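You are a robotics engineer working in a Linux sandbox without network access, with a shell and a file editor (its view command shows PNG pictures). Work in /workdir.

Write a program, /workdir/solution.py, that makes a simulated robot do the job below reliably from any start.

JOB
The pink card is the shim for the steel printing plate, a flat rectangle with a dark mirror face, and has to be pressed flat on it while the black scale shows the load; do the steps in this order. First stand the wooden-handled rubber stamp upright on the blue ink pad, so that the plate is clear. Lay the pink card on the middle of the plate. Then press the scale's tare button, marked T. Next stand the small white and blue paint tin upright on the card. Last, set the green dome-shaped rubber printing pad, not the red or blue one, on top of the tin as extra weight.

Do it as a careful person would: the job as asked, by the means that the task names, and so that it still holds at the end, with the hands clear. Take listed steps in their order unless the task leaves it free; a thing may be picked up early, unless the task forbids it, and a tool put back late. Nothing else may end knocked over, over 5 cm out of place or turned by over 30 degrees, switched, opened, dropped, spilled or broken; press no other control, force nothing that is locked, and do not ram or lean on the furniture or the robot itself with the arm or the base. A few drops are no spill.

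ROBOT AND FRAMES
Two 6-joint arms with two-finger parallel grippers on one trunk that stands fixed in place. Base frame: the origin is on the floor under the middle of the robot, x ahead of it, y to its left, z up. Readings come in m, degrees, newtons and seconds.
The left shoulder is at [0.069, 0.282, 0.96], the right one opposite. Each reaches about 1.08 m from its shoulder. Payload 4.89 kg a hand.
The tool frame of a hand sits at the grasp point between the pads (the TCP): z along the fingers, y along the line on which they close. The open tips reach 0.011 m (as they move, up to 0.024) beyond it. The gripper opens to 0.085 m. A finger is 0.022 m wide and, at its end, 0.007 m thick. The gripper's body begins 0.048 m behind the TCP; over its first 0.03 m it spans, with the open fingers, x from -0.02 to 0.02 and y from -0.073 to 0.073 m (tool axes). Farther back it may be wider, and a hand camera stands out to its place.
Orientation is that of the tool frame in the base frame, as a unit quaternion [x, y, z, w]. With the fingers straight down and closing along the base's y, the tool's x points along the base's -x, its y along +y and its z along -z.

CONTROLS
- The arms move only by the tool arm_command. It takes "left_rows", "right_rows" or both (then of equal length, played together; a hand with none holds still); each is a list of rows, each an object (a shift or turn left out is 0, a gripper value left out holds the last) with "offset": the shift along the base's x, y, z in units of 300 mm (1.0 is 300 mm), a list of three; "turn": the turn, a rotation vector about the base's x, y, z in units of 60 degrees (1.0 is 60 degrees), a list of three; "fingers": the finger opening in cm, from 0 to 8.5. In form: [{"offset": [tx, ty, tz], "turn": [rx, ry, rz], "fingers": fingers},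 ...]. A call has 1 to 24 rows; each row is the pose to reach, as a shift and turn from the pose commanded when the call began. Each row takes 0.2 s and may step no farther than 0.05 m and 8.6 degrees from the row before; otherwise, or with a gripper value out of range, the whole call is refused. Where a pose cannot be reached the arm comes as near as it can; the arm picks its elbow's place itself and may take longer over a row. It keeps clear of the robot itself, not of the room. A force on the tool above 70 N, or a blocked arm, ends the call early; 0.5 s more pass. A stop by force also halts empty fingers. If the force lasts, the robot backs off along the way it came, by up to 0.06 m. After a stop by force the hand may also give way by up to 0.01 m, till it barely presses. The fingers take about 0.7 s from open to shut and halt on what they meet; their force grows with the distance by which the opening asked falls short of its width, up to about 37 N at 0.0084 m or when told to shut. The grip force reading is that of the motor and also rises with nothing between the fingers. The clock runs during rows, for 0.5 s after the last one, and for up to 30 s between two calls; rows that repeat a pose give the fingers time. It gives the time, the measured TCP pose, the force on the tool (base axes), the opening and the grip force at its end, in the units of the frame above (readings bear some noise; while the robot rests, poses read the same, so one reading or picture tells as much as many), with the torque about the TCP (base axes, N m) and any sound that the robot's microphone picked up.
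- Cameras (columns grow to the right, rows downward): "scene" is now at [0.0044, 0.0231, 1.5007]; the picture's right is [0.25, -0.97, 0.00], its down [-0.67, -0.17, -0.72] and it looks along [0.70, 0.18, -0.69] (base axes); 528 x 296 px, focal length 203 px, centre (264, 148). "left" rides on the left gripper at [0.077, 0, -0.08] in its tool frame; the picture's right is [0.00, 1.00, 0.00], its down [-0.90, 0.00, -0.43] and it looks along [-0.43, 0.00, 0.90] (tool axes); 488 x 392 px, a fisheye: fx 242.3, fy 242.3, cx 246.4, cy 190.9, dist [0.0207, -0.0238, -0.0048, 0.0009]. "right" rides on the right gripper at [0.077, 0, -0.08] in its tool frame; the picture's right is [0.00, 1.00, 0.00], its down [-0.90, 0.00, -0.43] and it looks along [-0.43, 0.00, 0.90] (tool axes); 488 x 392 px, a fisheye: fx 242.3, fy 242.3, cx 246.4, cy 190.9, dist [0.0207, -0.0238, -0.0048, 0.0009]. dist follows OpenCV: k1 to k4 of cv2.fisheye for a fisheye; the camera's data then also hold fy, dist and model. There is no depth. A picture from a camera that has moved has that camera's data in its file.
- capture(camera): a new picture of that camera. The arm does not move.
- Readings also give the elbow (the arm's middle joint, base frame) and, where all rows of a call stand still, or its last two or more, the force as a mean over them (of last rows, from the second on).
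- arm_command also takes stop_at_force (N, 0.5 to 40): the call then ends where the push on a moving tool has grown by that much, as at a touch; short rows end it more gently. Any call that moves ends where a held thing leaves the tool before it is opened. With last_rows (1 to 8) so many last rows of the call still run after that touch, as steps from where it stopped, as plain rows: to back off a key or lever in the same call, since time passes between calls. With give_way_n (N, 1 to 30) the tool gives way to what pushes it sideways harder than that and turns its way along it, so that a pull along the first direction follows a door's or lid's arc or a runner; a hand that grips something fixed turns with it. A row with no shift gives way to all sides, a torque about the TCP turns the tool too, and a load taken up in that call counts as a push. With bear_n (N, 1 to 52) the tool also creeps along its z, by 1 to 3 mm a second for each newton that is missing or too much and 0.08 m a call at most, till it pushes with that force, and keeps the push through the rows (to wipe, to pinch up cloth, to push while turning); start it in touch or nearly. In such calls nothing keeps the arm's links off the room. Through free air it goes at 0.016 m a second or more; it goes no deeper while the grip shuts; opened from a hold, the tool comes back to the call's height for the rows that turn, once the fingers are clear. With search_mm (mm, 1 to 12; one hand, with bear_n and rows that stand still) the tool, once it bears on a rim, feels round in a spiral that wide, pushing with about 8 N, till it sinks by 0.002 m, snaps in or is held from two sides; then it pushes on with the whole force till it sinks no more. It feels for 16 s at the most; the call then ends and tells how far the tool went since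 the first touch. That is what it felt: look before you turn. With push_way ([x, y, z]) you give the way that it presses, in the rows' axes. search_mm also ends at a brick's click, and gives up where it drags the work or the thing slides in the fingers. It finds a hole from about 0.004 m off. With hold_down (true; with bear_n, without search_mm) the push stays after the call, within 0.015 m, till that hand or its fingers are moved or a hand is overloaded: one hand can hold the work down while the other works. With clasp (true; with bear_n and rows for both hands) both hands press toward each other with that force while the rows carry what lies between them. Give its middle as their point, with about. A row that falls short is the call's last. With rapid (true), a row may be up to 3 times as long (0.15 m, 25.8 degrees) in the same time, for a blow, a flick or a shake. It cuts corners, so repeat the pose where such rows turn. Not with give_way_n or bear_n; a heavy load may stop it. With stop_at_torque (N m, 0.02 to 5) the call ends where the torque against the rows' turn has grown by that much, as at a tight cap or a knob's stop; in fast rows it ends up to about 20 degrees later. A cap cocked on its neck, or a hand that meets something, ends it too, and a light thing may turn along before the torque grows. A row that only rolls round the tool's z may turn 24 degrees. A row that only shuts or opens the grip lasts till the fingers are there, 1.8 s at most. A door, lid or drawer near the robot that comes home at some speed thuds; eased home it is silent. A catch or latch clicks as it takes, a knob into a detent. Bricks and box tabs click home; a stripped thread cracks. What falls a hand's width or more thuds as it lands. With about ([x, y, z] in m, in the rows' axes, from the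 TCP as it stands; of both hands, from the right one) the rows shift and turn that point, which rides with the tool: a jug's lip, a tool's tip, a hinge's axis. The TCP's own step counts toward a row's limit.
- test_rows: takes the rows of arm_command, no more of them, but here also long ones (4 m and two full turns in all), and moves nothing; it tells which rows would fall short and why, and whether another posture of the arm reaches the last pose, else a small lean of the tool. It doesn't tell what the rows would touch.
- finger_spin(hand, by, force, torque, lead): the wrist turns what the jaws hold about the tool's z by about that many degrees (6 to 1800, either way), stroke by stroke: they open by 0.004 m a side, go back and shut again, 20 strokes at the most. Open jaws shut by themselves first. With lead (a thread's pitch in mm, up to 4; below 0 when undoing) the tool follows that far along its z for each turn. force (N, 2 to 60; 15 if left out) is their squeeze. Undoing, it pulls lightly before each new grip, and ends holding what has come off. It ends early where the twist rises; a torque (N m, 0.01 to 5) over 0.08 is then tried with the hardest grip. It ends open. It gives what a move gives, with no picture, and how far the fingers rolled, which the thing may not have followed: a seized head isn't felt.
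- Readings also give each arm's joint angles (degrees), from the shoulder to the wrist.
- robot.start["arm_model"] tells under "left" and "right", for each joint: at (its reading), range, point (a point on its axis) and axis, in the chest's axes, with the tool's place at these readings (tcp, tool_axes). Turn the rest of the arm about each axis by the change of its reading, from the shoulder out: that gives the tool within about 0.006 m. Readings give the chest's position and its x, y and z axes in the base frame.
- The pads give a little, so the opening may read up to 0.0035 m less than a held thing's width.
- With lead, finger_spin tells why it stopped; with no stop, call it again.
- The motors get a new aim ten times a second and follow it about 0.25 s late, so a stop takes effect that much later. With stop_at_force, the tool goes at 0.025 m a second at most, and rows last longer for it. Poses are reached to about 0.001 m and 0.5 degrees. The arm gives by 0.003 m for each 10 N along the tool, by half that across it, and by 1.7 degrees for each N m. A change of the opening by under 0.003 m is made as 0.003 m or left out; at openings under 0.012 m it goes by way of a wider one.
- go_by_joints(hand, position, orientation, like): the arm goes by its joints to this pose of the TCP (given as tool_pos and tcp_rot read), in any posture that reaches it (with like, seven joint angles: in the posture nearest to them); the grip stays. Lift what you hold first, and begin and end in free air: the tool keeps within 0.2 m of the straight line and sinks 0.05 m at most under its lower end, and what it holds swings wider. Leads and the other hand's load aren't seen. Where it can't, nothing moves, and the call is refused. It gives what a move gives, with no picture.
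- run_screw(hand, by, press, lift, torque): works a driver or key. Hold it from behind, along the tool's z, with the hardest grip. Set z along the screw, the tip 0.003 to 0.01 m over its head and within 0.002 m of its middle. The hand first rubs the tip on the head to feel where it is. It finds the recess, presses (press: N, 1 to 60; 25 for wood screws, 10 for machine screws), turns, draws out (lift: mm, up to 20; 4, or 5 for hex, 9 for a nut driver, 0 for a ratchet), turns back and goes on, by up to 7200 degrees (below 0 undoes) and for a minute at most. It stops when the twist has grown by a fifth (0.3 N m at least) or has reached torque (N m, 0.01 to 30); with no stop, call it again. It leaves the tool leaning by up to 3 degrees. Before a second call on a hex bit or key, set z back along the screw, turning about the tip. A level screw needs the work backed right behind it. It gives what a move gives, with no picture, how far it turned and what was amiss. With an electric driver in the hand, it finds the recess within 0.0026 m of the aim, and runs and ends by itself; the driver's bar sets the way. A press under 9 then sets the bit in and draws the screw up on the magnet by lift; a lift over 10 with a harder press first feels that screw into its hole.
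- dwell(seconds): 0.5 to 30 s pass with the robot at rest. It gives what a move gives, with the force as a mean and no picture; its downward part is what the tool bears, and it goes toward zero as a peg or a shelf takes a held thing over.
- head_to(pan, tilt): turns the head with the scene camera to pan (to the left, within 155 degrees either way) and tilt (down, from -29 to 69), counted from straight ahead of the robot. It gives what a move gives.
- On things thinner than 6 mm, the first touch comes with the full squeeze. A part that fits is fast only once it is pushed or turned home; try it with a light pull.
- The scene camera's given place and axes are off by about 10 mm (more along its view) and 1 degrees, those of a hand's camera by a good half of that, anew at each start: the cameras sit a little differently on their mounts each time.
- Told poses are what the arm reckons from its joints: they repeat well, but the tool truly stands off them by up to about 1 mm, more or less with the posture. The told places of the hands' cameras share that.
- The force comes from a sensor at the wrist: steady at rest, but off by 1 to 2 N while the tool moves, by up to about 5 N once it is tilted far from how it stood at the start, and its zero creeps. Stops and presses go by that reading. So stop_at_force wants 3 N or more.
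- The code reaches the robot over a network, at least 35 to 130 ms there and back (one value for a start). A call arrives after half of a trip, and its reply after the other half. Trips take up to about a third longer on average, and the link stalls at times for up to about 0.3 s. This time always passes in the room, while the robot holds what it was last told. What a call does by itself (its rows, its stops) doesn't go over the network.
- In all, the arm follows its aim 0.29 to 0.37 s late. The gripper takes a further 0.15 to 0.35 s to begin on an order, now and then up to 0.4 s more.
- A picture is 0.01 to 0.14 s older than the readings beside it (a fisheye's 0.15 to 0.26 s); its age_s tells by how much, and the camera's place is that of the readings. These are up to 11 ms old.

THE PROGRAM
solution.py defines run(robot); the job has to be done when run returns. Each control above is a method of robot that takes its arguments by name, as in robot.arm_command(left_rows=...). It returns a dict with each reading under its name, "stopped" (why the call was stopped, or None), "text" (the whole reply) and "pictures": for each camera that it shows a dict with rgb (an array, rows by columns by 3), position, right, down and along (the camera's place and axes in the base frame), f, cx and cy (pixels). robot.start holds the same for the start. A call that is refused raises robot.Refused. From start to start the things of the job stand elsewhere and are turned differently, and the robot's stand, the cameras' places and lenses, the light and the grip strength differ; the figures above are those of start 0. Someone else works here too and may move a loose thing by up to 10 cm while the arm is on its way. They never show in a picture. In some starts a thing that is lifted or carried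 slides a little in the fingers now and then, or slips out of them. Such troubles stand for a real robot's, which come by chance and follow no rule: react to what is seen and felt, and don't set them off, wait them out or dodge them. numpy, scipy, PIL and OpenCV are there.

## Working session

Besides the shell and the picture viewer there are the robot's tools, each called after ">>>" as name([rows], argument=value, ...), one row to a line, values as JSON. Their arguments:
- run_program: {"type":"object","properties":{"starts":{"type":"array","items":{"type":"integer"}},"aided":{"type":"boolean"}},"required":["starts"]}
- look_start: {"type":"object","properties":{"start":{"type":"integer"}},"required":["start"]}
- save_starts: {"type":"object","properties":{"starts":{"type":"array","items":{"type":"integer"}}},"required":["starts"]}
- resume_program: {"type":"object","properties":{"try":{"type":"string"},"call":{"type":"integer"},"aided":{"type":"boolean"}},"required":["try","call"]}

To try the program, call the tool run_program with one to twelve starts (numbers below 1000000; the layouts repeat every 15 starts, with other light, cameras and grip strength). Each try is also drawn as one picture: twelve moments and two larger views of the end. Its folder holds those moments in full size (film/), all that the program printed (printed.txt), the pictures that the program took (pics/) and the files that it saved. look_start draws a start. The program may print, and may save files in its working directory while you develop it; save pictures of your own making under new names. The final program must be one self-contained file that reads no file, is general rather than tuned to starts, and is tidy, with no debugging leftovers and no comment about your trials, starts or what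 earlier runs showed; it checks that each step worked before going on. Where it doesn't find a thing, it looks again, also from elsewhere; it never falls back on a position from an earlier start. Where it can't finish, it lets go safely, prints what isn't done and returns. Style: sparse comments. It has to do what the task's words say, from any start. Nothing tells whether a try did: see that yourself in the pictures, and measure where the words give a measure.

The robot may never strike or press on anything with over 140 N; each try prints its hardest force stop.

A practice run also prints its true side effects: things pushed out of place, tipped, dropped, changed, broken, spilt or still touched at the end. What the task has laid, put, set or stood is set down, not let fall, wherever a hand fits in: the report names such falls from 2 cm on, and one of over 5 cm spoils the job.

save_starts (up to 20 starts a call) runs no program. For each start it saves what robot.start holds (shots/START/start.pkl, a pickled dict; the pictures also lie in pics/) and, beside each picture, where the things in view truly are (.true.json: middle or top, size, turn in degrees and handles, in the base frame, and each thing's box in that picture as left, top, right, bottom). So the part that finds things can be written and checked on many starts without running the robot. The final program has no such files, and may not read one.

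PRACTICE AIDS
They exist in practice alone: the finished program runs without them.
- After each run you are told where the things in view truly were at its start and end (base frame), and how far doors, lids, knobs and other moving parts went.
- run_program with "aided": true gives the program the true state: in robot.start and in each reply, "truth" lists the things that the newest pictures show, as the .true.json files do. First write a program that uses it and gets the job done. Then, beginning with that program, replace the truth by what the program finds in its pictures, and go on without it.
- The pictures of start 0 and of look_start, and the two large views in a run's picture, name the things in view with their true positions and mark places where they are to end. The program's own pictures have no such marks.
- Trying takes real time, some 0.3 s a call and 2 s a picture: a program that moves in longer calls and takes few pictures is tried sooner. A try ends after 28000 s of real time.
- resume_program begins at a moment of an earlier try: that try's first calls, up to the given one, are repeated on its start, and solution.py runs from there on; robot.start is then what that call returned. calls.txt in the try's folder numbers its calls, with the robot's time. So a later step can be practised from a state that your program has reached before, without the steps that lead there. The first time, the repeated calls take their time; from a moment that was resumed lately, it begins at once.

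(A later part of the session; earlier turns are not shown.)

>>> run_program(starts=[103,104,105,106,107,108,109,110,111,112,113,114], aided=false)

```text
start 103: the program ran to its end; ended at 311 s after 166 calls; force stops 0; side effects: none; picture: runs/019_start103/film.png
truly, at the start (base frame, m): rubber stamp middle [0.65, 0.138, 0.977], turned 90.0 degrees; stamp pad top [0.636, -0.104, 0.924], turned -137.0 degrees; delivery card middle [0.482, -0.059, 0.911], turned -19.0 degrees; steel printing plate middle [0.65, 0.138, 0.933], turned 90.0 degrees; ink scale tare button middle [0.542, 0.083, 0.929], slid to -0.0 (shut 0.0, open 0.002); small enamel tin middle [0.543, 0.523, 0.946], turned 114.0 degrees; spare printing pad middle [0.585, 0.343, 0.938], turned -86.0 degrees; blue ink cap middle [0.828, 0.47, 1.033], turned -90.0 degrees; red ink cap middle [0.828, 0.36, 1.033], turned -82.0 degrees; blue ink bottle middle [0.828, 0.47, 0.974], turned -90.0 degrees; red ink bottle middle [0.828, 0.36, 0.974], turned -82.0 degrees; thinner cap middle [0.838, 0.25, 1.033], turned -96.0 degrees; thinner bottle middle [0.838, 0.25, 0.974], turned -96.0 degrees; top ink bench drawer middle [0.655, 0.621, 0.778], slid to 0.0 (shut 0.0, open 0.475); ink pad middle [0.661, -0.131, 0.918], turned -137.0 degrees; spent sponge middle [0.878, 0.63, 0.926]
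truly, at the end (base frame, m): rubber stamp middle [0.637, -0.105, 0.963], turned 44.0 degrees; stamp pad top [0.636, -0.104, 0.924], turned -137.0 degrees; delivery card middle [0.65, 0.138, 0.939], turned 0.0 degrees; steel printing plate middle [0.65, 0.138, 0.933], turned 90.0 degrees; ink scale tare button middle [0.542, 0.083, 0.929], slid to -0.0 (shut 0.0, open 0.002); small enamel tin middle [0.651, 0.137, 0.976], turned 114.0 degrees; spare printing pad middle [0.651, 0.137, 1.04], turned -85.0 degrees; printed orange-grip toothbrush middle [0.578, -0.442, 0.923], turned -178.0 degrees; printed pink-grip toothbrush middle [0.578, -0.402, 0.923], turned 180.0 degrees; steel curing tray middle [0.578, -0.402, 0.918], turned 90.0 degrees; microfibre cloth middle [0.629, -0.811, 0.913], its own corners [[0.494, -0.673, 0.913], [0.49, -0.937, 0.913], [0.757, -0.944, 0.913], [0.76, -0.681, 0.914]], 100% lying open; printed green-grip toothbrush middle [0.578, -0.362, 0.923], turned 178.0 degrees; white mixing cup middle [0.77, 0.78, 0.95], turned 90.0 degrees
truly, parts that move: ink scale tare button slides from 0 (shut) to 2 (open) mm: -0 at the start, -0 to 1.4 on the way, -0 at the end; top ink bench drawer slides from 0 (shut) to 475 (open) mm: 0 at the start, 0 to 0 on the way, 0 at the end; solvent spray trigger turns from 0 (shut) to 20 (open) degrees: -0 at the start, -0 to -0 on the way, -0 at the end; left ink bench cupboard door turns from 0 (shut) to 94 (open) degrees: 0 at the start, 0 to 0 on the way, 0 at the end; second ink bench drawer slides from 0 (shut) to 475 (open) mm: 0 at the start, 0 to 0 on the way, 0 at the end

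start 104: the program ran to its end; ended at 493 s after 280 calls; force stops 0; side effects: none; picture: runs/019_start104/film.png
truly, at the start (base frame, m): rubber stamp middle [0.6, 0.09, 0.977], turned 90.0 degrees; stamp pad top [0.714, -0.278, 0.924], turned -100.0 degrees; delivery card middle [0.549, -0.265, 0.911], turned 179.0 degrees; steel printing plate middle [0.6, 0.09, 0.933], turned 90.0 degrees; ink scale tare button middle [0.492, 0.035, 0.929], slid to -0.0 (shut 0.0, open 0.002); small enamel tin middle [0.672, 0.413, 0.946], turned 99.0 degrees; spare printing pad middle [0.405, 0.088, 0.938], turned 119.0 degrees; printed green-grip toothbrush middle [0.528, -0.41, 0.923], turned 178.0 degrees; ink pad middle [0.75, -0.284, 0.918], turned -100.0 degrees; thinner cap middle [0.788, 0.25, 1.033], turned -96.0 degrees; ink scale middle [0.578, 0.09, 0.919], turned -90.0 degrees; printed pink-grip toothbrush middle [0.528, -0.45, 0.923], turned 180.0 degrees; red ink cap middle [0.778, 0.36, 1.033], turned -82.0 degrees; steel curing tray middle [0.528, -0.45, 0.918], turned 90.0 degrees; printed orange-grip toothbrush middle [0.528, -0.49, 0.923], turned -178.0 degrees; thinner bottle middle [0.788, 0.25, 0.974], turned -96.0 degrees
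truly, at the end (base frame, m): rubber stamp middle [0.713, -0.276, 0.963], turned 82.0 degrees; stamp pad top [0.714, -0.278, 0.924], turned -100.0 degrees; delivery card middle [0.603, 0.09, 0.939], turned -180.0 degrees; steel printing plate middle [0.6, 0.09, 0.933], turned 90.0 degrees; ink scale tare button middle [0.492, 0.035, 0.929], slid to -0.0 (shut 0.0, open 0.002); small enamel tin middle [0.604, 0.091, 0.976], turned 97.0 degrees; spare printing pad middle [0.604, 0.091, 1.04], turned 120.0 degrees; printed orange-grip toothbrush middle [0.528, -0.49, 0.923], turned -178.0 degrees; printed pink-grip toothbrush middle [0.528, -0.45, 0.923], turned 180.0 degrees; steel curing tray middle [0.528, -0.45, 0.918], turned 90.0 degrees; printed green-grip toothbrush middle [0.528, -0.41, 0.923], turned 178.0 degrees; microfibre cloth middle [0.579, -0.811, 0.913], its own corners [[0.444, -0.673, 0.913], [0.44, -0.937, 0.913], [0.707, -0.944, 0.913], [0.71, -0.681, 0.914]], 100% lying open; white mixing cup middle [0.72, 0.78, 0.95], turned 90.0 degrees; blue ink cap middle [0.778, 0.47, 1.033], turned -90.0 degrees; solvent spray trigger middle [0.808, -0.493, 1.135], turned to -0.0 degrees (shut 0.0, open 20.0); glass cleaner trigger middle [0.828, -0.643, 1.135], turned to -0.0 degrees (shut 0.0, open 20.0)
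truly, parts that move: ink scale tare button slides from 0 (shut) to 2 (open) mm: -0 at the start, -0 to 1.4 on the way, -0 at the end; solvent spray trigger turns from 0 (shut) to 20 (open) degrees: -0 at the start, -0 to -0 on the way, -0 at the end; glass cleaner trigger turns from 0 (shut) to 20 (open) degrees: -0 at the start, -0 to -0 on the way, -0 at the end; top ink bench drawer slides from 0 (shut) to 475 (open) mm: 0 at the start, 0 to 0 on the way, 0 at the end
no room to set the stamp down
no room to set the stamp down
the card has moved

start 105: the program ran to its end; ended at 354 s after 188 calls; force stops 0; side effects: none; picture: runs/019_start105/film.png
truly, at the start (base frame, m): rubber stamp middle [0.65, 0.133, 0.977], turned 90.0 degrees; stamp pad top [0.908, -0.267, 0.924], turned 42.0 degrees; delivery card middle [0.683, -0.071, 0.911], turned 162.0 degrees; steel printing plate middle [0.65, 0.133, 0.933], turned 90.0 degrees; ink scale tare button middle [0.542, 0.078, 0.929], slid to -0.0 (shut 0.0, open 0.002); small enamel tin middle [0.55, 0.39, 0.946], turned 72.0 degrees; spare printing pad middle [0.47, 0.274, 0.938], turned -123.0 degrees; ink scale middle [0.628, 0.133, 0.919], turned -90.0 degrees; printed green-grip toothbrush middle [0.578, -0.367, 0.923], turned 178.0 degrees; red ink cap middle [0.828, 0.36, 1.033], turned -82.0 degrees; blue ink cap middle [0.828, 0.47, 1.033], turned -90.0 degrees; thinner cap middle [0.838, 0.25, 1.033], turned -96.0 degrees; printed pink-grip toothbrush middle [0.578, -0.407, 0.923], turned 180.0 degrees; steel curing tray middle [0.578, -0.407, 0.918], turned 90.0 degrees; red ink bottle middle [0.828, 0.36, 0.974], turned -82.0 degrees; printed orange-grip toothbrush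 middle [0.578, -0.447, 0.923], turned -178.0 degrees
truly, at the end (base frame, m): rubber stamp middle [0.907, -0.267, 0.963], turned 45.0 degrees; stamp pad top [0.909, -0.267, 0.924], turned 42.0 degrees; delivery card middle [0.649, 0.133, 0.939], turned 180.0 degrees; steel printing plate middle [0.65, 0.133, 0.933], turned 90.0 degrees; ink scale tare button middle [0.542, 0.078, 0.929], slid to -0.0 (shut 0.0, open 0.002); small enamel tin middle [0.65, 0.133, 0.976], turned 72.0 degrees; spare printing pad middle [0.65, 0.133, 1.04], turned -123.0 degrees; printed orange-grip toothbrush middle [0.578, -0.447, 0.923], turned -178.0 degrees; printed pink-grip toothbrush middle [0.578, -0.407, 0.923], turned 180.0 degrees; steel curing tray middle [0.578, -0.407, 0.918], turned 90.0 degrees; microfibre cloth middle [0.629, -0.811, 0.913], its own corners [[0.494, -0.673, 0.913], [0.49, -0.937, 0.913], [0.757, -0.944, 0.913], [0.76, -0.681, 0.914]], 100% lying open; printed green-grip toothbrush middle [0.578, -0.367, 0.923], turned 178.0 degrees; white mixing cup middle [0.77, 0.78, 0.95], turned 90.0 degrees
truly, parts that move: ink scale tare button slides from 0 (shut) to 2 (open) mm: -0 at the start, -0 to 1.4 on the way, -0 at the end; solvent spray trigger turns from 0 (shut) to 20 (open) degrees: -0 at the start, -0 to -0 on the way, -0 at the end; glass cleaner trigger turns from 0 (shut) to 20 (open) degrees: -0 at the start, -0 to -0 on the way, -0 at the end; left ink bench cupboard door turns from 0 (shut) to 94 (open) degrees: 0 at the start, 0 to 0 on the way, 0 at the end; top ink bench drawer slides from 0 (shut) to 475 (open) mm: 0 at the start, 0 to 0 on the way, 0 at the end

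start 106: the program ran to its end; ended at 337 s after 182 calls; force stops 0; side effects: none; picture: runs/019_start106/film.png
truly, at the start (base frame, m): rubber stamp middle [0.6, 0.072, 0.977], turned 90.0 degrees; stamp pad top [0.835, -0.334, 0.924], turned 68.0 degrees; delivery card middle [0.463, -0.266, 0.911], turned 150.0 degrees; steel printing plate middle [0.6, 0.072, 0.933], turned 90.0 degrees; ink scale tare button middle [0.492, 0.017, 0.929], slid to -0.0 (shut 0.0, open 0.002); small enamel tin middle [0.658, 0.233, 0.946], turned -14.0 degrees; spare printing pad middle [0.495, 0.351, 0.938], turned -155.0 degrees; thinner cap middle [0.788, 0.25, 1.033], turned -96.0 degrees; red ink cap middle [0.778, 0.36, 1.033], turned -82.0 degrees; ink scale middle [0.578, 0.072, 0.919], turned -90.0 degrees; blue ink cap middle [0.778, 0.47, 1.033], turned -90.0 degrees; thinner bottle middle [0.788, 0.25, 0.974], turned -96.0 degrees; red ink bottle middle [0.778, 0.36, 0.974], turned -82.0 degrees; printed green-grip toothbrush middle [0.528, -0.427, 0.923], turned 178.0 degrees; stirring stick middle [0.818, 0.13, 0.988], turned 90.0 degrees; printed pink-grip toothbrush middle [0.528, -0.467, 0.923], turned 180.0 degrees
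truly, at the end (base frame, m): rubber stamp middle [0.833, -0.332, 0.963], turned 71.0 degrees; stamp pad top [0.835, -0.334, 0.924], turned 68.0 degrees; delivery card middle [0.599, 0.072, 0.939], turned -180.0 degrees; steel printing plate middle [0.6, 0.072, 0.933], turned 90.0 degrees; ink scale tare button middle [0.492, 0.017, 0.929], slid to -0.0 (shut 0.0, open 0.002); small enamel tin middle [0.601, 0.073, 0.976], turned -13.0 degrees; spare printing pad middle [0.6, 0.074, 1.04], turned -156.0 degrees; printed orange-grip toothbrush middle [0.528, -0.507, 0.923], turned -178.0 degrees; printed pink-grip toothbrush middle [0.528, -0.467, 0.923], turned 180.0 degrees; steel curing tray middle [0.528, -0.467, 0.918], turned 90.0 degrees; printed green-grip toothbrush middle [0.528, -0.427, 0.923], turned 178.0 degrees; microfibre cloth middle [0.579, -0.811, 0.913], its own corners [[0.444, -0.673, 0.913], [0.44, -0.937, 0.913], [0.707, -0.944, 0.913], [0.71, -0.681, 0.914]], 100% lying open; white mixing cup middle [0.72, 0.78, 0.95], turned 90.0 degrees; blue ink cap middle [0.778, 0.47, 1.033], turned -90.0 degrees; solvent spray trigger middle [0.808, -0.493, 1.135], turned to -0.0 degrees (shut 0.0, open 20.0); glass cleaner trigger middle [0.828, -0.643, 1.135], turned to -0.0 degrees (shut 0.0, open 20.0)
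truly, parts that move: ink scale tare button slides from 0 (shut) to 2 (open) mm: -0 at the start, -0 to 1.5 on the way, -0 at the end; glass cleaner trigger turns from 0 (shut) to 20 (open) degrees: -0 at the start, -0 to -0 on the way, -0 at the end; solvent spray trigger turns from 0 (shut) to 20 (open) degrees: -0 at the start, -0 to -0 on the way, -0 at the end; top ink bench drawer slides from 0 (shut) to 475 (open) mm: 0 at the start, 0 to 0 on the way, 0 at the end; middle ink bench cupboard door turns from 0 (shut) to 94 (open) degrees: 0 at the start, 0 to 0 on the way, 0 at the end

start 107: the program ran to its end; ended at 340 s after 190 calls; force stops 0; side effects: none; picture: runs/019_start107/film.png
truly, at the start (base frame, m): rubber stamp middle [0.6, 0.231, 0.977], turned 90.0 degrees; stamp pad top [0.588, 0.047, 0.924], turned 98.0 degrees; delivery card middle [0.458, -0.116, 0.911], turned -102.0 degrees; steel printing plate middle [0.6, 0.231, 0.933], turned 90.0 degrees; ink scale tare button middle [0.492, 0.176, 0.929], slid to -0.0 (shut 0.0, open 0.002); small enamel tin middle [0.5, 0.492, 0.946], turned -39.0 degrees; spare printing pad middle [0.613, 0.638, 0.938], turned -144.0 degrees; ink pad middle [0.552, 0.042, 0.918], turned 98.0 degrees; ink scale middle [0.578, 0.231, 0.919], turned -90.0 degrees; printed green-grip toothbrush middle [0.528, -0.269, 0.923], turned 178.0 degrees
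truly, at the end (base frame, m): rubber stamp middle [0.587, 0.046, 0.963], turned 96.0 degrees; stamp pad top [0.588, 0.047, 0.924], turned 98.0 degrees; delivery card middle [0.6, 0.23, 0.939], turned 0.0 degrees; steel printing plate middle [0.6, 0.231, 0.933], turned 90.0 degrees; ink scale tare button middle [0.492, 0.176, 0.929], slid to -0.0 (shut 0.0, open 0.002); small enamel tin middle [0.6, 0.231, 0.976], turned -39.0 degrees; spare printing pad middle [0.599, 0.232, 1.04], turned -144.0 degrees; microfibre cloth middle [0.579, -0.761, 0.913], its own corners [[0.444, -0.623, 0.913], [0.44, -0.887, 0.913], [0.707, -0.894, 0.913], [0.71, -0.631, 0.914]], 100% lying open; printed orange-grip toothbrush middle [0.528, -0.349, 0.923], turned -178.0 degrees; blue ink cap middle [0.778, 0.52, 1.033], turned -90.0 degrees; glass cleaner trigger middle [0.828, -0.593, 1.135], turned to -0.0 degrees (shut 0.0, open 20.0); printed pink-grip toothbrush middle [0.528, -0.309, 0.923], turned 180.0 degrees; steel curing tray middle [0.528, -0.309, 0.918], turned 90.0 degrees; blue ink bottle middle [0.778, 0.52, 0.974], turned -90.0 degrees; solvent spray trigger middle [0.808, -0.443, 1.135], turned to -0.0 degrees (shut 0.0, open 20.0); white mixing cup middle [0.72, 0.83, 0.95], turned 90.0 degrees
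truly, parts that move: ink scale tare button slides from 0 (shut) to 2 (open) mm: -0 at the start, -0 to 1.4 on the way, -0 at the end; glass cleaner trigger turns from 0 (shut) to 20 (open) degrees: -0 at the start, -0 to -0 on the way, -0 at the end; solvent spray trigger turns from 0 (shut) to 20 (open) degrees: -0 at the start, -0 to -0 on the way, -0 at the end; top ink bench drawer slides from 0 (shut) to 475 (open) mm: 0 at the start, 0 to 0 on the way, 0 at the end; second ink bench drawer slides from 0 (shut) to 475 (open) mm: 0 at the start, 0 to 0 on the way, 0 at the end
the card has moved

start 108: the program ran to its end; ended at 320 s after 178 calls; force stops 0; side effects: none; picture: runs/019_start108/film.png
truly, at the start (base frame, m): rubber stamp middle [0.6, 0.164, 0.977], turned 90.0 degrees; stamp pad top [0.792, -0.276, 0.924], turned 61.0 degrees; delivery card middle [0.407, -0.041, 0.911], turned 100.0 degrees; steel printing plate middle [0.6, 0.164, 0.933], turned 90.0 degrees; ink scale tare button middle [0.492, 0.109, 0.929], slid to -0.0 (shut 0.0, open 0.002); small enamel tin middle [0.678, 0.408, 0.946], turned -126.0 degrees; spare printing pad middle [0.385, 0.397, 0.938], turned 7.0 degrees; ink scale middle [0.578, 0.164, 0.919], turned -90.0 degrees; red ink cap middle [0.778, 0.36, 1.033], turned -82.0 degrees; blue ink cap middle [0.778, 0.47, 1.033], turned -90.0 degrees; thinner cap middle [0.788, 0.25, 1.033], turned -96.0 degrees; red ink bottle middle [0.778, 0.36, 0.974], turned -82.0 degrees; printed green-grip toothbrush middle [0.528, -0.336, 0.923], turned 178.0 degrees
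truly, at the end (base frame, m): rubber stamp middle [0.791, -0.275, 0.963], turned 64.0 degrees; stamp pad top [0.792, -0.275, 0.924], turned 61.0 degrees; delivery card middle [0.601, 0.162, 0.939], turned 180.0 degrees; steel printing plate middle [0.6, 0.164, 0.933], turned 90.0 degrees; small enamel tin middle [0.603, 0.163, 0.976], turned -126.0 degrees; spare printing pad middle [0.603, 0.163, 1.04], turned 7.0 degrees; printed orange-grip toothbrush middle [0.528, -0.416, 0.923], turned -178.0 degrees; microfibre cloth middle [0.579, -0.811, 0.913], its own corners [[0.444, -0.673, 0.913], [0.44, -0.937, 0.913], [0.707, -0.944, 0.913], [0.71, -0.681, 0.914]], 100% lying open; printed pink-grip toothbrush middle [0.528, -0.376, 0.923], turned 180.0 degrees; steel curing tray middle [0.528, -0.376, 0.918], turned 90.0 degrees; printed green-grip toothbrush middle [0.528, -0.336, 0.923], turned 178.0 degrees; white mixing cup middle [0.72, 0.78, 0.95], turned 90.0 degrees; solvent spray trigger middle [0.808, -0.493, 1.135], turned to -0.0 degrees (shut 0.0, open 20.0); blue ink cap middle [0.778, 0.47, 1.033], turned -90.0 degrees; glass cleaner trigger middle [0.828, -0.643, 1.135], turned to -0.0 degrees (shut 0.0, open 20.0); solvent spray middle [0.808, -0.53, 1.045], turned -90.0 degrees
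truly, parts that move: ink scale tare button slides from 0 (shut) to 2 (open) mm: -0 at the start, -0 to 1.4 on the way, -0 at the end; solvent spray trigger turns from 0 (shut) to 20 (open) degrees: -0 at the start, -0 to -0 on the way, -0 at the end; glass cleaner trigger turns from 0 (shut) to 20 (open) degrees: -0 at the start, -0 to -0 on the way, -0 at the end; top ink bench drawer slides from 0 (shut) to 475 (open) mm: 0 at the start, 0 to 0 on the way, 0 at the end; left ink bench cupboard door turns from 0 (shut) to 94 (open) degrees: 0 at the start, 0 to 0 on the way, 0 at the end
the tin is not where it was

start 109: the program ran to its end; ended at 339 s after 182 calls; force stops 0; side effects: none; picture: runs/019_start109/film.png
truly, at the start (base frame, m): rubber stamp middle [0.65, 0.127, 0.977], turned 90.0 degrees; stamp pad top [0.873, -0.188, 0.924], turned -162.0 degrees; delivery card middle [0.542, -0.056, 0.911], turned -58.0 degrees; steel printing plate middle [0.65, 0.127, 0.933], turned 90.0 degrees; ink scale tare button middle [0.542, 0.072, 0.929], slid to -0.0 (shut 0.0, open 0.002); small enamel tin middle [0.459, 0.448, 0.946], turned 2.0 degrees; spare printing pad middle [0.583, 0.525, 0.938], turned -37.0 degrees; blue ink cap middle [0.828, 0.42, 1.033], turned -90.0 degrees; blue ink bottle middle [0.828, 0.42, 0.974], turned -90.0 degrees; red ink cap middle [0.828, 0.31, 1.033], turned -82.0 degrees; red ink bottle middle [0.828, 0.31, 0.974], turned -82.0 degrees; white mixing cup middle [0.77, 0.73, 0.95], turned 90.0 degrees; ink scale middle [0.628, 0.127, 0.919], turned -90.0 degrees; top ink bench drawer middle [0.655, 0.571, 0.778], slid to 0.0 (shut 0.0, open 0.475); spent sponge middle [0.878, 0.58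, 0.926]; thinner cap middle [0.838, 0.2, 1.033], turned -96.0 degrees
truly, at the end (base frame, m): rubber stamp middle [0.87, -0.188, 0.963], turned 23.0 degrees; stamp pad top [0.873, -0.188, 0.924], turned -162.0 degrees; delivery card middle [0.65, 0.126, 0.939], turned 0.0 degrees; steel printing plate middle [0.65, 0.127, 0.933], turned 90.0 degrees; small enamel tin middle [0.651, 0.127, 0.976], turned 2.0 degrees; spare printing pad middle [0.65, 0.127, 1.04], turned -37.0 degrees; printed orange-grip toothbrush middle [0.578, -0.453, 0.923], turned -178.0 degrees; printed pink-grip toothbrush middle [0.578, -0.413, 0.923], turned 180.0 degrees; steel curing tray middle [0.578, -0.413, 0.918], turned 90.0 degrees; printed green-grip toothbrush middle [0.578, -0.373, 0.923], turned 178.0 degrees; microfibre cloth middle [0.629, -0.861, 0.913], its own corners [[0.494, -0.723, 0.913], [0.49, -0.987, 0.913], [0.757, -0.994, 0.913], [0.76, -0.731, 0.914]], 100% lying open; white mixing cup middle [0.77, 0.73, 0.95], turned 90.0 degrees; solvent spray trigger middle [0.858, -0.543, 1.135], turned to -0.0 degrees (shut 0.0, open 20.0)
truly, parts that move: ink scale tare button slides from 0 (shut) to 2 (open) mm: -0 at the start, -0 to 1.5 on the way, -0 at the end; top ink bench drawer slides from 0 (shut) to 475 (open) mm: 0 at the start, 0 to 0 on the way, 0 at the end; solvent spray trigger turns from 0 (shut) to 20 (open) degrees: -0 at the start, -0 to -0 on the way, -0 at the end; left ink bench cupboard door turns from 0 (shut) to 94 (open) degrees: 0 at the start, 0 to 0 on the way, 0 at the end; second ink bench drawer slides from 0 (shut) to 475 (open) mm: 0 at the start, 0 to 0 on the way, 0 at the end

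start 110: the program ran to its end; ended at 348 s after 185 calls; force stops 0; side effects: none; picture: runs/019_start110/film.png
truly, at the start (base frame, m): rubber stamp middle [0.6, 0.104, 0.977], turned 90.0 degrees; stamp pad top [0.874, -0.074, 0.924], turned -151.0 degrees; delivery card middle [0.467, -0.105, 0.911], turned 129.0 degrees; steel printing plate middle [0.6, 0.104, 0.933], turned 90.0 degrees; ink scale tare button middle [0.492, 0.049, 0.929], slid to -0.0 (shut 0.0, open 0.002); small enamel tin middle [0.642, 0.465, 0.946], turned -128.0 degrees; spare printing pad middle [0.52, 0.512, 0.938], turned -47.0 degrees; ink scale middle [0.578, 0.104, 0.919], turned -90.0 degrees; printed green-grip toothbrush middle [0.528, -0.396, 0.923], turned 178.0 degrees; blue ink cap middle [0.778, 0.42, 1.033], turned -90.0 degrees; red ink cap middle [0.778, 0.31, 1.033], turned -82.0 degrees; printed pink-grip toothbrush middle [0.528, -0.436, 0.923], turned 180.0 degrees; stirring stick middle [0.818, 0.08, 0.988], turned 90.0 degrees; steel curing tray middle [0.528, -0.436, 0.918], turned 90.0 degrees; stick pot middle [0.818, 0.06, 0.947], turned 90.0 degrees; blue ink bottle middle [0.778, 0.42, 0.974], turned -90.0 degrees
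truly, at the end (base frame, m): rubber stamp middle [0.871, -0.074, 0.963], turned 32.0 degrees; stamp pad top [0.874, -0.074, 0.924], turned -151.0 degrees; delivery card middle [0.6, 0.106, 0.939], turned -180.0 degrees; steel printing plate middle [0.6, 0.104, 0.933], turned 90.0 degrees; small enamel tin middle [0.601, 0.107, 0.976], turned -124.0 degrees; spare printing pad middle [0.6, 0.107, 1.04], turned -50.0 degrees; printed orange-grip toothbrush middle [0.528, -0.476, 0.923], turned -178.0 degrees; printed pink-grip toothbrush middle [0.528, -0.436, 0.923], turned 180.0 degrees; steel curing tray middle [0.528, -0.436, 0.918], turned 90.0 degrees; printed green-grip toothbrush middle [0.528, -0.396, 0.923], turned 178.0 degrees; microfibre cloth middle [0.579, -0.861, 0.913], its own corners [[0.444, -0.723, 0.913], [0.44, -0.987, 0.913], [0.707, -0.994, 0.913], [0.71, -0.731, 0.914]], 100% lying open; white mixing cup middle [0.72, 0.73, 0.95], turned 90.0 degrees; solvent spray trigger middle [0.808, -0.543, 1.135], turned to -0.0 degrees (shut 0.0, open 20.0); solvent spray middle [0.808, -0.58, 1.045], turned -90.0 degrees; blue ink cap middle [0.778, 0.42, 1.033], turned -90.0 degrees; top ink bench drawer middle [0.605, 0.571, 0.778], slid to 0.0 (shut 0.0, open 0.475)
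truly, parts that move: ink scale tare button slides from 0 (shut) to 2 (open) mm: -0 at the start, -0 to 1.4 on the way, -0 at the end; glass cleaner trigger turns from 0 (shut) to 20 (open) degrees: -0 at the start, -0 to -0 on the way, -0 at the end; top ink bench drawer slides from 0 (shut) to 475 (open) mm: 0 at the start, 0 to 0 on the way, 0 at the end; solvent spray trigger turns from 0 (shut) to 20 (open) degrees: -0 at the start, -0 to -0 on the way, -0 at the end; left ink bench cupboard door turns from 0 (shut) to 94 (open) degrees: 0 at the start, 0 to 0 on the way, 0 at the end; second ink bench drawer slides from 0 (shut) to 475 (open) mm: 0 at the start, 0 to 0 on the way, 0 at the end

start 111: the program ran to its end; ended at 412 s after 232 calls; force stops 0; side effects: none; picture: runs/019_start111/film.png
truly, at the start (base frame, m): rubber stamp middle [0.6, 0.11, 0.977], turned 90.0 degrees; stamp pad top [0.58, -0.062, 0.924], turned -86.0 degrees; delivery card middle [0.412, -0.192, 0.911], turned 17.0 degrees; steel printing plate middle [0.6, 0.11, 0.933], turned 90.0 degrees; ink scale tare button middle [0.492, 0.055, 0.929], slid to -0.0 (shut 0.0, open 0.002); small enamel tin middle [0.621, 0.411, 0.946], turned -75.0 degrees; spare printing pad middle [0.398, 0.514, 0.938], turned 159.0 degrees; ink pad middle [0.616, -0.059, 0.918], turned -86.0 degrees; ink scale middle [0.578, 0.11, 0.919], turned -90.0 degrees; red ink cap middle [0.778, 0.36, 1.033], turned -82.0 degrees; blue ink cap middle [0.778, 0.47, 1.033], turned -90.0 degrees; thinner cap middle [0.788, 0.25, 1.033], turned -96.0 degrees; printed green-grip toothbrush middle [0.528, -0.39, 0.923], turned 178.0 degrees; red ink bottle middle [0.778, 0.36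, 0.974], turned -82.0 degrees; blue ink bottle middle [0.778, 0.47, 0.974], turned -90.0 degrees; printed pink-grip toothbrush middle [0.528, -0.43, 0.923], turned 180.0 degrees
truly, at the end (base frame, m): rubber stamp middle [0.579, -0.062, 0.963], turned 99.0 degrees; stamp pad top [0.58, -0.062, 0.924], turned -86.0 degrees; delivery card middle [0.602, 0.111, 0.939], turned 0.0 degrees; steel printing plate middle [0.6, 0.11, 0.933], turned 90.0 degrees; ink scale tare button middle [0.492, 0.055, 0.929], slid to -0.0 (shut 0.0, open 0.002); small enamel tin middle [0.603, 0.11, 0.976], turned -76.0 degrees; spare printing pad middle [0.603, 0.11, 1.04], turned 167.0 degrees; printed orange-grip toothbrush middle [0.528, -0.47, 0.923], turned -178.0 degrees; printed pink-grip toothbrush middle [0.528, -0.43, 0.923], turned 180.0 degrees; steel curing tray middle [0.528, -0.43, 0.918], turned 90.0 degrees; printed green-grip toothbrush middle [0.528, -0.39, 0.923], turned 178.0 degrees; microfibre cloth middle [0.579, -0.811, 0.913], its own corners [[0.444, -0.673, 0.913], [0.44, -0.937, 0.913], [0.707, -0.944, 0.913], [0.71, -0.681, 0.914]], 100% lying open; white mixing cup middle [0.72, 0.78, 0.95], turned 90.0 degrees; solvent spray trigger middle [0.808, -0.493, 1.135], turned to -0.0 degrees (shut 0.0, open 20.0); glass cleaner trigger middle [0.828, -0.643, 1.135], turned to -0.0 degrees (shut 0.0, open 20.0); blue ink cap middle [0.778, 0.47, 1.033], turned -90.0 degrees
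truly, parts that move: ink scale tare button slides from 0 (shut) to 2 (open) mm: -0 at the start, -0 to 1.5 on the way, -0 at the end; solvent spray trigger turns from 0 (shut) to 20 (open) degrees: -0 at the start, -0 to -0 on the way, -0 at the end; glass cleaner trigger turns from 0 (shut) to 20 (open) degrees: -0 at the start, -0 to -0 on the way, -0 at the end; top ink bench drawer slides from 0 (shut) to 475 (open) mm: 0 at the start, 0 to 0 on the way, 0 at the end; second ink bench drawer slides from 0 (shut) to 475 (open) mm: 0 at the start, 0 to 0 on the way, 0 at the end
the tin is not where it was
the green pad slipped out

start 112: the program ran to its end; ended at 332 s after 180 calls; force stops 0; side effects: none; picture: runs/019_start112/film.png
truly, at the start (base frame, m): rubber stamp middle [0.623, 0.03, 0.977], turned 90.0 degrees; stamp pad top [0.601, -0.193, 0.924], turned -152.0 degrees; delivery card middle [0.365, -0.25, 0.911], turned -85.0 degrees; steel printing plate middle [0.623, 0.03, 0.933], turned 90.0 degrees; ink scale tare button middle [0.515, -0.025, 0.929], slid to -0.0 (shut 0.0, open 0.002); small enamel tin middle [0.602, 0.425, 0.946], turned -11.0 degrees; spare printing pad middle [0.425, 0.155, 0.938], turned 101.0 degrees; ink pad middle [0.618, -0.225, 0.918], turned -152.0 degrees; thinner cap middle [0.738, 0.25, 1.033], turned -96.0 degrees; red ink cap middle [0.728, 0.36, 1.033], turned -82.0 degrees; ink scale middle [0.601, 0.03, 0.919], turned -90.0 degrees; thinner bottle middle [0.738, 0.25, 0.974], turned -96.0 degrees; red ink bottle middle [0.728, 0.36, 0.974], turned -82.0 degrees; blue ink cap middle [0.728, 0.47, 1.033], turned -90.0 degrees; stirring stick middle [0.768, 0.13, 0.988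], turned 90.0 degrees; printed green-grip toothbrush middle [0.551, -0.47, 0.923], turned 178.0 degrees
truly, at the end (base frame, m): rubber stamp middle [0.6, -0.193, 0.963], turned 31.0 degrees; stamp pad top [0.601, -0.193, 0.924], turned -152.0 degrees; delivery card middle [0.622, 0.03, 0.939], turned 0.0 degrees; steel printing plate middle [0.623, 0.03, 0.933], turned 90.0 degrees; ink scale tare button middle [0.515, -0.025, 0.929], slid to -0.0 (shut 0.0, open 0.002); small enamel tin middle [0.623, 0.031, 0.976], turned -11.0 degrees; spare printing pad middle [0.623, 0.031, 1.04], turned 101.0 degrees; printed orange-grip toothbrush middle [0.551, -0.55, 0.923], turned -178.0 degrees; printed pink-grip toothbrush middle [0.551, -0.51, 0.923], turned 180.0 degrees; steel curing tray middle [0.551, -0.51, 0.918], turned 90.0 degrees; printed green-grip toothbrush middle [0.551, -0.47, 0.923], turned 178.0 degrees; microfibre cloth middle [0.529, -0.811, 0.913], its own corners [[0.394, -0.673, 0.913], [0.39, -0.937, 0.913], [0.657, -0.944, 0.913], [0.66, -0.681, 0.914]], 100% lying open; glass cleaner trigger middle [0.778, -0.643, 1.135], turned to -0.0 degrees (shut 0.0, open 20.0); solvent spray trigger middle [0.758, -0.493, 1.135], turned to -0.0 degrees (shut 0.0, open 20.0); blue ink cap middle [0.728, 0.47, 1.033], turned -90.0 degrees; white mixing cup middle [0.67, 0.78, 0.95], turned 90.0 degrees
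truly, parts that move: ink scale tare button slides from 0 (shut) to 2 (open) mm: -0 at the start, -0 to 1.5 on the way, -0 at the end; glass cleaner trigger turns from 0 (shut) to 20 (open) degrees: -0 at the start, -0 to -0 on the way, -0 at the end; solvent spray trigger turns from 0 (shut) to 20 (open) degrees: -0 at the start, -0 to -0 on the way, -0 at the end; top ink bench drawer slides from 0 (shut) to 475 (open) mm: 0 at the start, 0 to 0 on the way, 0 at the end

start 113: the program ran to its end; ended at 356 s after 184 calls; force stops 0; side effects: none; picture: runs/019_start113/film.png
truly, at the start (base frame, m): rubber stamp middle [0.623, 0.03, 0.977], turned 90.0 degrees; stamp pad top [0.799, -0.409, 0.924], turned 17.0 degrees; delivery card middle [0.538, -0.185, 0.911], turned 98.0 degrees; steel printing plate middle [0.623, 0.03, 0.933], turned 90.0 degrees; ink scale tare button middle [0.515, -0.025, 0.929], slid to -0.0 (shut 0.0, open 0.002); small enamel tin middle [0.825, 0.398, 0.946], turned 99.0 degrees; spare printing pad middle [0.546, 0.399, 0.938], turned -25.0 degrees; red ink cap middle [0.728, 0.36, 1.033], turned -82.0 degrees; thinner cap middle [0.738, 0.25, 1.033], turned -96.0 degrees; blue ink cap middle [0.728, 0.47, 1.033], turned -90.0 degrees; red ink bottle middle [0.728, 0.36, 0.974], turned -82.0 degrees; ink scale middle [0.601, 0.03, 0.919], turned -90.0 degrees; thinner bottle middle [0.738, 0.25, 0.974], turned -96.0 degrees; blue ink bottle middle [0.728, 0.47, 0.974], turned -90.0 degrees; stirring stick middle [0.768, 0.13, 0.988], turned 90.0 degrees; printed green-grip toothbrush middle [0.551, -0.47, 0.923], turned 178.0 degrees
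truly, at the end (base frame, m): rubber stamp middle [0.797, -0.408, 0.963], turned 17.0 degrees; stamp pad top [0.799, -0.409, 0.924], turned 17.0 degrees; delivery card middle [0.623, 0.031, 0.939], turned -180.0 degrees; steel printing plate middle [0.623, 0.03, 0.933], turned 90.0 degrees; ink scale tare button middle [0.515, -0.025, 0.929], slid to -0.0 (shut 0.0, open 0.002); small enamel tin middle [0.623, 0.032, 0.976], turned 99.0 degrees; spare printing pad middle [0.623, 0.032, 1.04], turned -25.0 degrees; printed orange-grip toothbrush middle [0.551, -0.55, 0.923], turned -178.0 degrees; printed pink-grip toothbrush middle [0.551, -0.51, 0.923], turned 180.0 degrees; steel curing tray middle [0.551, -0.51, 0.918], turned 90.0 degrees; printed green-grip toothbrush middle [0.551, -0.47, 0.923], turned 178.0 degrees; microfibre cloth middle [0.529, -0.811, 0.913], its own corners [[0.394, -0.673, 0.913], [0.39, -0.937, 0.913], [0.657, -0.944, 0.913], [0.66, -0.681, 0.914]], 100% lying open; glass cleaner trigger middle [0.778, -0.643, 1.135], turned to -0.0 degrees (shut 0.0, open 20.0); solvent spray trigger middle [0.758, -0.493, 1.135], turned to -0.0 degrees (shut 0.0, open 20.0); blue ink cap middle [0.728, 0.47, 1.033], turned -90.0 degrees; white mixing cup middle [0.67, 0.78, 0.95], turned 90.0 degrees
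truly, parts that move: ink scale tare button slides from 0 (shut) to 2 (open) mm: -0 at the start, -0 to 1.4 on the way, -0 at the end; glass cleaner trigger turns from 0 (shut) to 20 (open) degrees: -0 at the start, -0 to -0 on the way, -0 at the end; solvent spray trigger turns from 0 (shut) to 20 (open) degrees: -0 at the start, -0 to -0 on the way, -0 at the end; top ink bench drawer slides from 0 (shut) to 475 (open) mm: 0 at the start, 0 to 0 on the way, 0 at the end

start 114: the program ran to its end; ended at 312 s after 167 calls; force stops 0; side effects: none; picture: runs/019_start114/film.png
truly, at the start (base frame, m): rubber stamp middle [0.55, 0.073, 0.977], turned 90.0 degrees; stamp pad top [0.67, -0.208, 0.924], turned -94.0 degrees; delivery card middle [0.366, -0.124, 0.911], turned -49.0 degrees; steel printing plate middle [0.55, 0.073, 0.933], turned 90.0 degrees; ink scale tare button middle [0.442, 0.018, 0.929], slid to -0.0 (shut 0.0, open 0.002); small enamel tin middle [0.604, 0.369, 0.946], turned 147.0 degrees; spare printing pad middle [0.36, 0.238, 0.938], turned -164.0 degrees; red ink cap middle [0.728, 0.36, 1.033], turned -82.0 degrees; printed green-grip toothbrush middle [0.478, -0.427, 0.923], turned 178.0 degrees; blue ink cap middle [0.728, 0.47, 1.033], turned -90.0 degrees; thinner cap middle [0.738, 0.25, 1.033], turned -96.0 degrees; solvent spray trigger middle [0.758, -0.493, 1.135], turned to -0.0 degrees (shut 0.0, open 20.0); printed pink-grip toothbrush middle [0.478, -0.467, 0.923], turned 180.0 degrees; ink pad middle [0.706, -0.211, 0.918], turned -94.0 degrees; steel curing tray middle [0.478, -0.467, 0.918], turned 90.0 degrees; red ink bottle middle [0.728, 0.36, 0.974], turned -82.0 degrees
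truly, at the end (base frame, m): rubber stamp middle [0.67, -0.207, 0.963], turned 88.0 degrees; stamp pad top [0.67, -0.208, 0.924], turned -94.0 degrees; delivery card middle [0.55, 0.074, 0.939], turned 0.0 degrees; steel printing plate middle [0.55, 0.073, 0.933], turned 90.0 degrees; small enamel tin middle [0.551, 0.074, 0.976], turned 147.0 degrees; spare printing pad middle [0.551, 0.074, 1.04], turned -164.0 degrees; printed orange-grip toothbrush middle [0.478, -0.507, 0.923], turned -178.0 degrees; printed pink-grip toothbrush middle [0.478, -0.467, 0.923], turned 180.0 degrees; steel curing tray middle [0.478, -0.467, 0.918], turned 90.0 degrees; printed green-grip toothbrush middle [0.478, -0.427, 0.923], turned 178.0 degrees; microfibre cloth middle [0.529, -0.811, 0.913], its own corners [[0.394, -0.673, 0.913], [0.39, -0.937, 0.913], [0.657, -0.944, 0.913], [0.66, -0.681, 0.914]], 100% lying open; solvent spray trigger middle [0.758, -0.493, 1.135], turned to -0.0 degrees (shut 0.0, open 20.0); blue ink cap middle [0.728, 0.47, 1.033], turned -90.0 degrees; white mixing cup middle [0.67, 0.78, 0.95], turned 90.0 degrees; solvent spray middle [0.758, -0.53, 1.045], turned -90.0 degrees; glass cleaner middle [0.778, -0.68, 1.045], turned -90.0 degrees
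truly, parts that move: ink scale tare button slides from 0 (shut) to 2 (open) mm: -0 at the start, -0 to 1.5 on the way, -0 at the end; solvent spray trigger turns from 0 (shut) to 20 (open) degrees: -0 at the start, -0 to -0 on the way, -0 at the end; top ink bench drawer slides from 0 (shut) to 475 (open) mm: 0 at the start, 0 to 0 on the way, 0 at the end; glass cleaner trigger turns from 0 (shut) to 20 (open) degrees: -0 at the start, -0 to -0 on the way, -0 at the end
```

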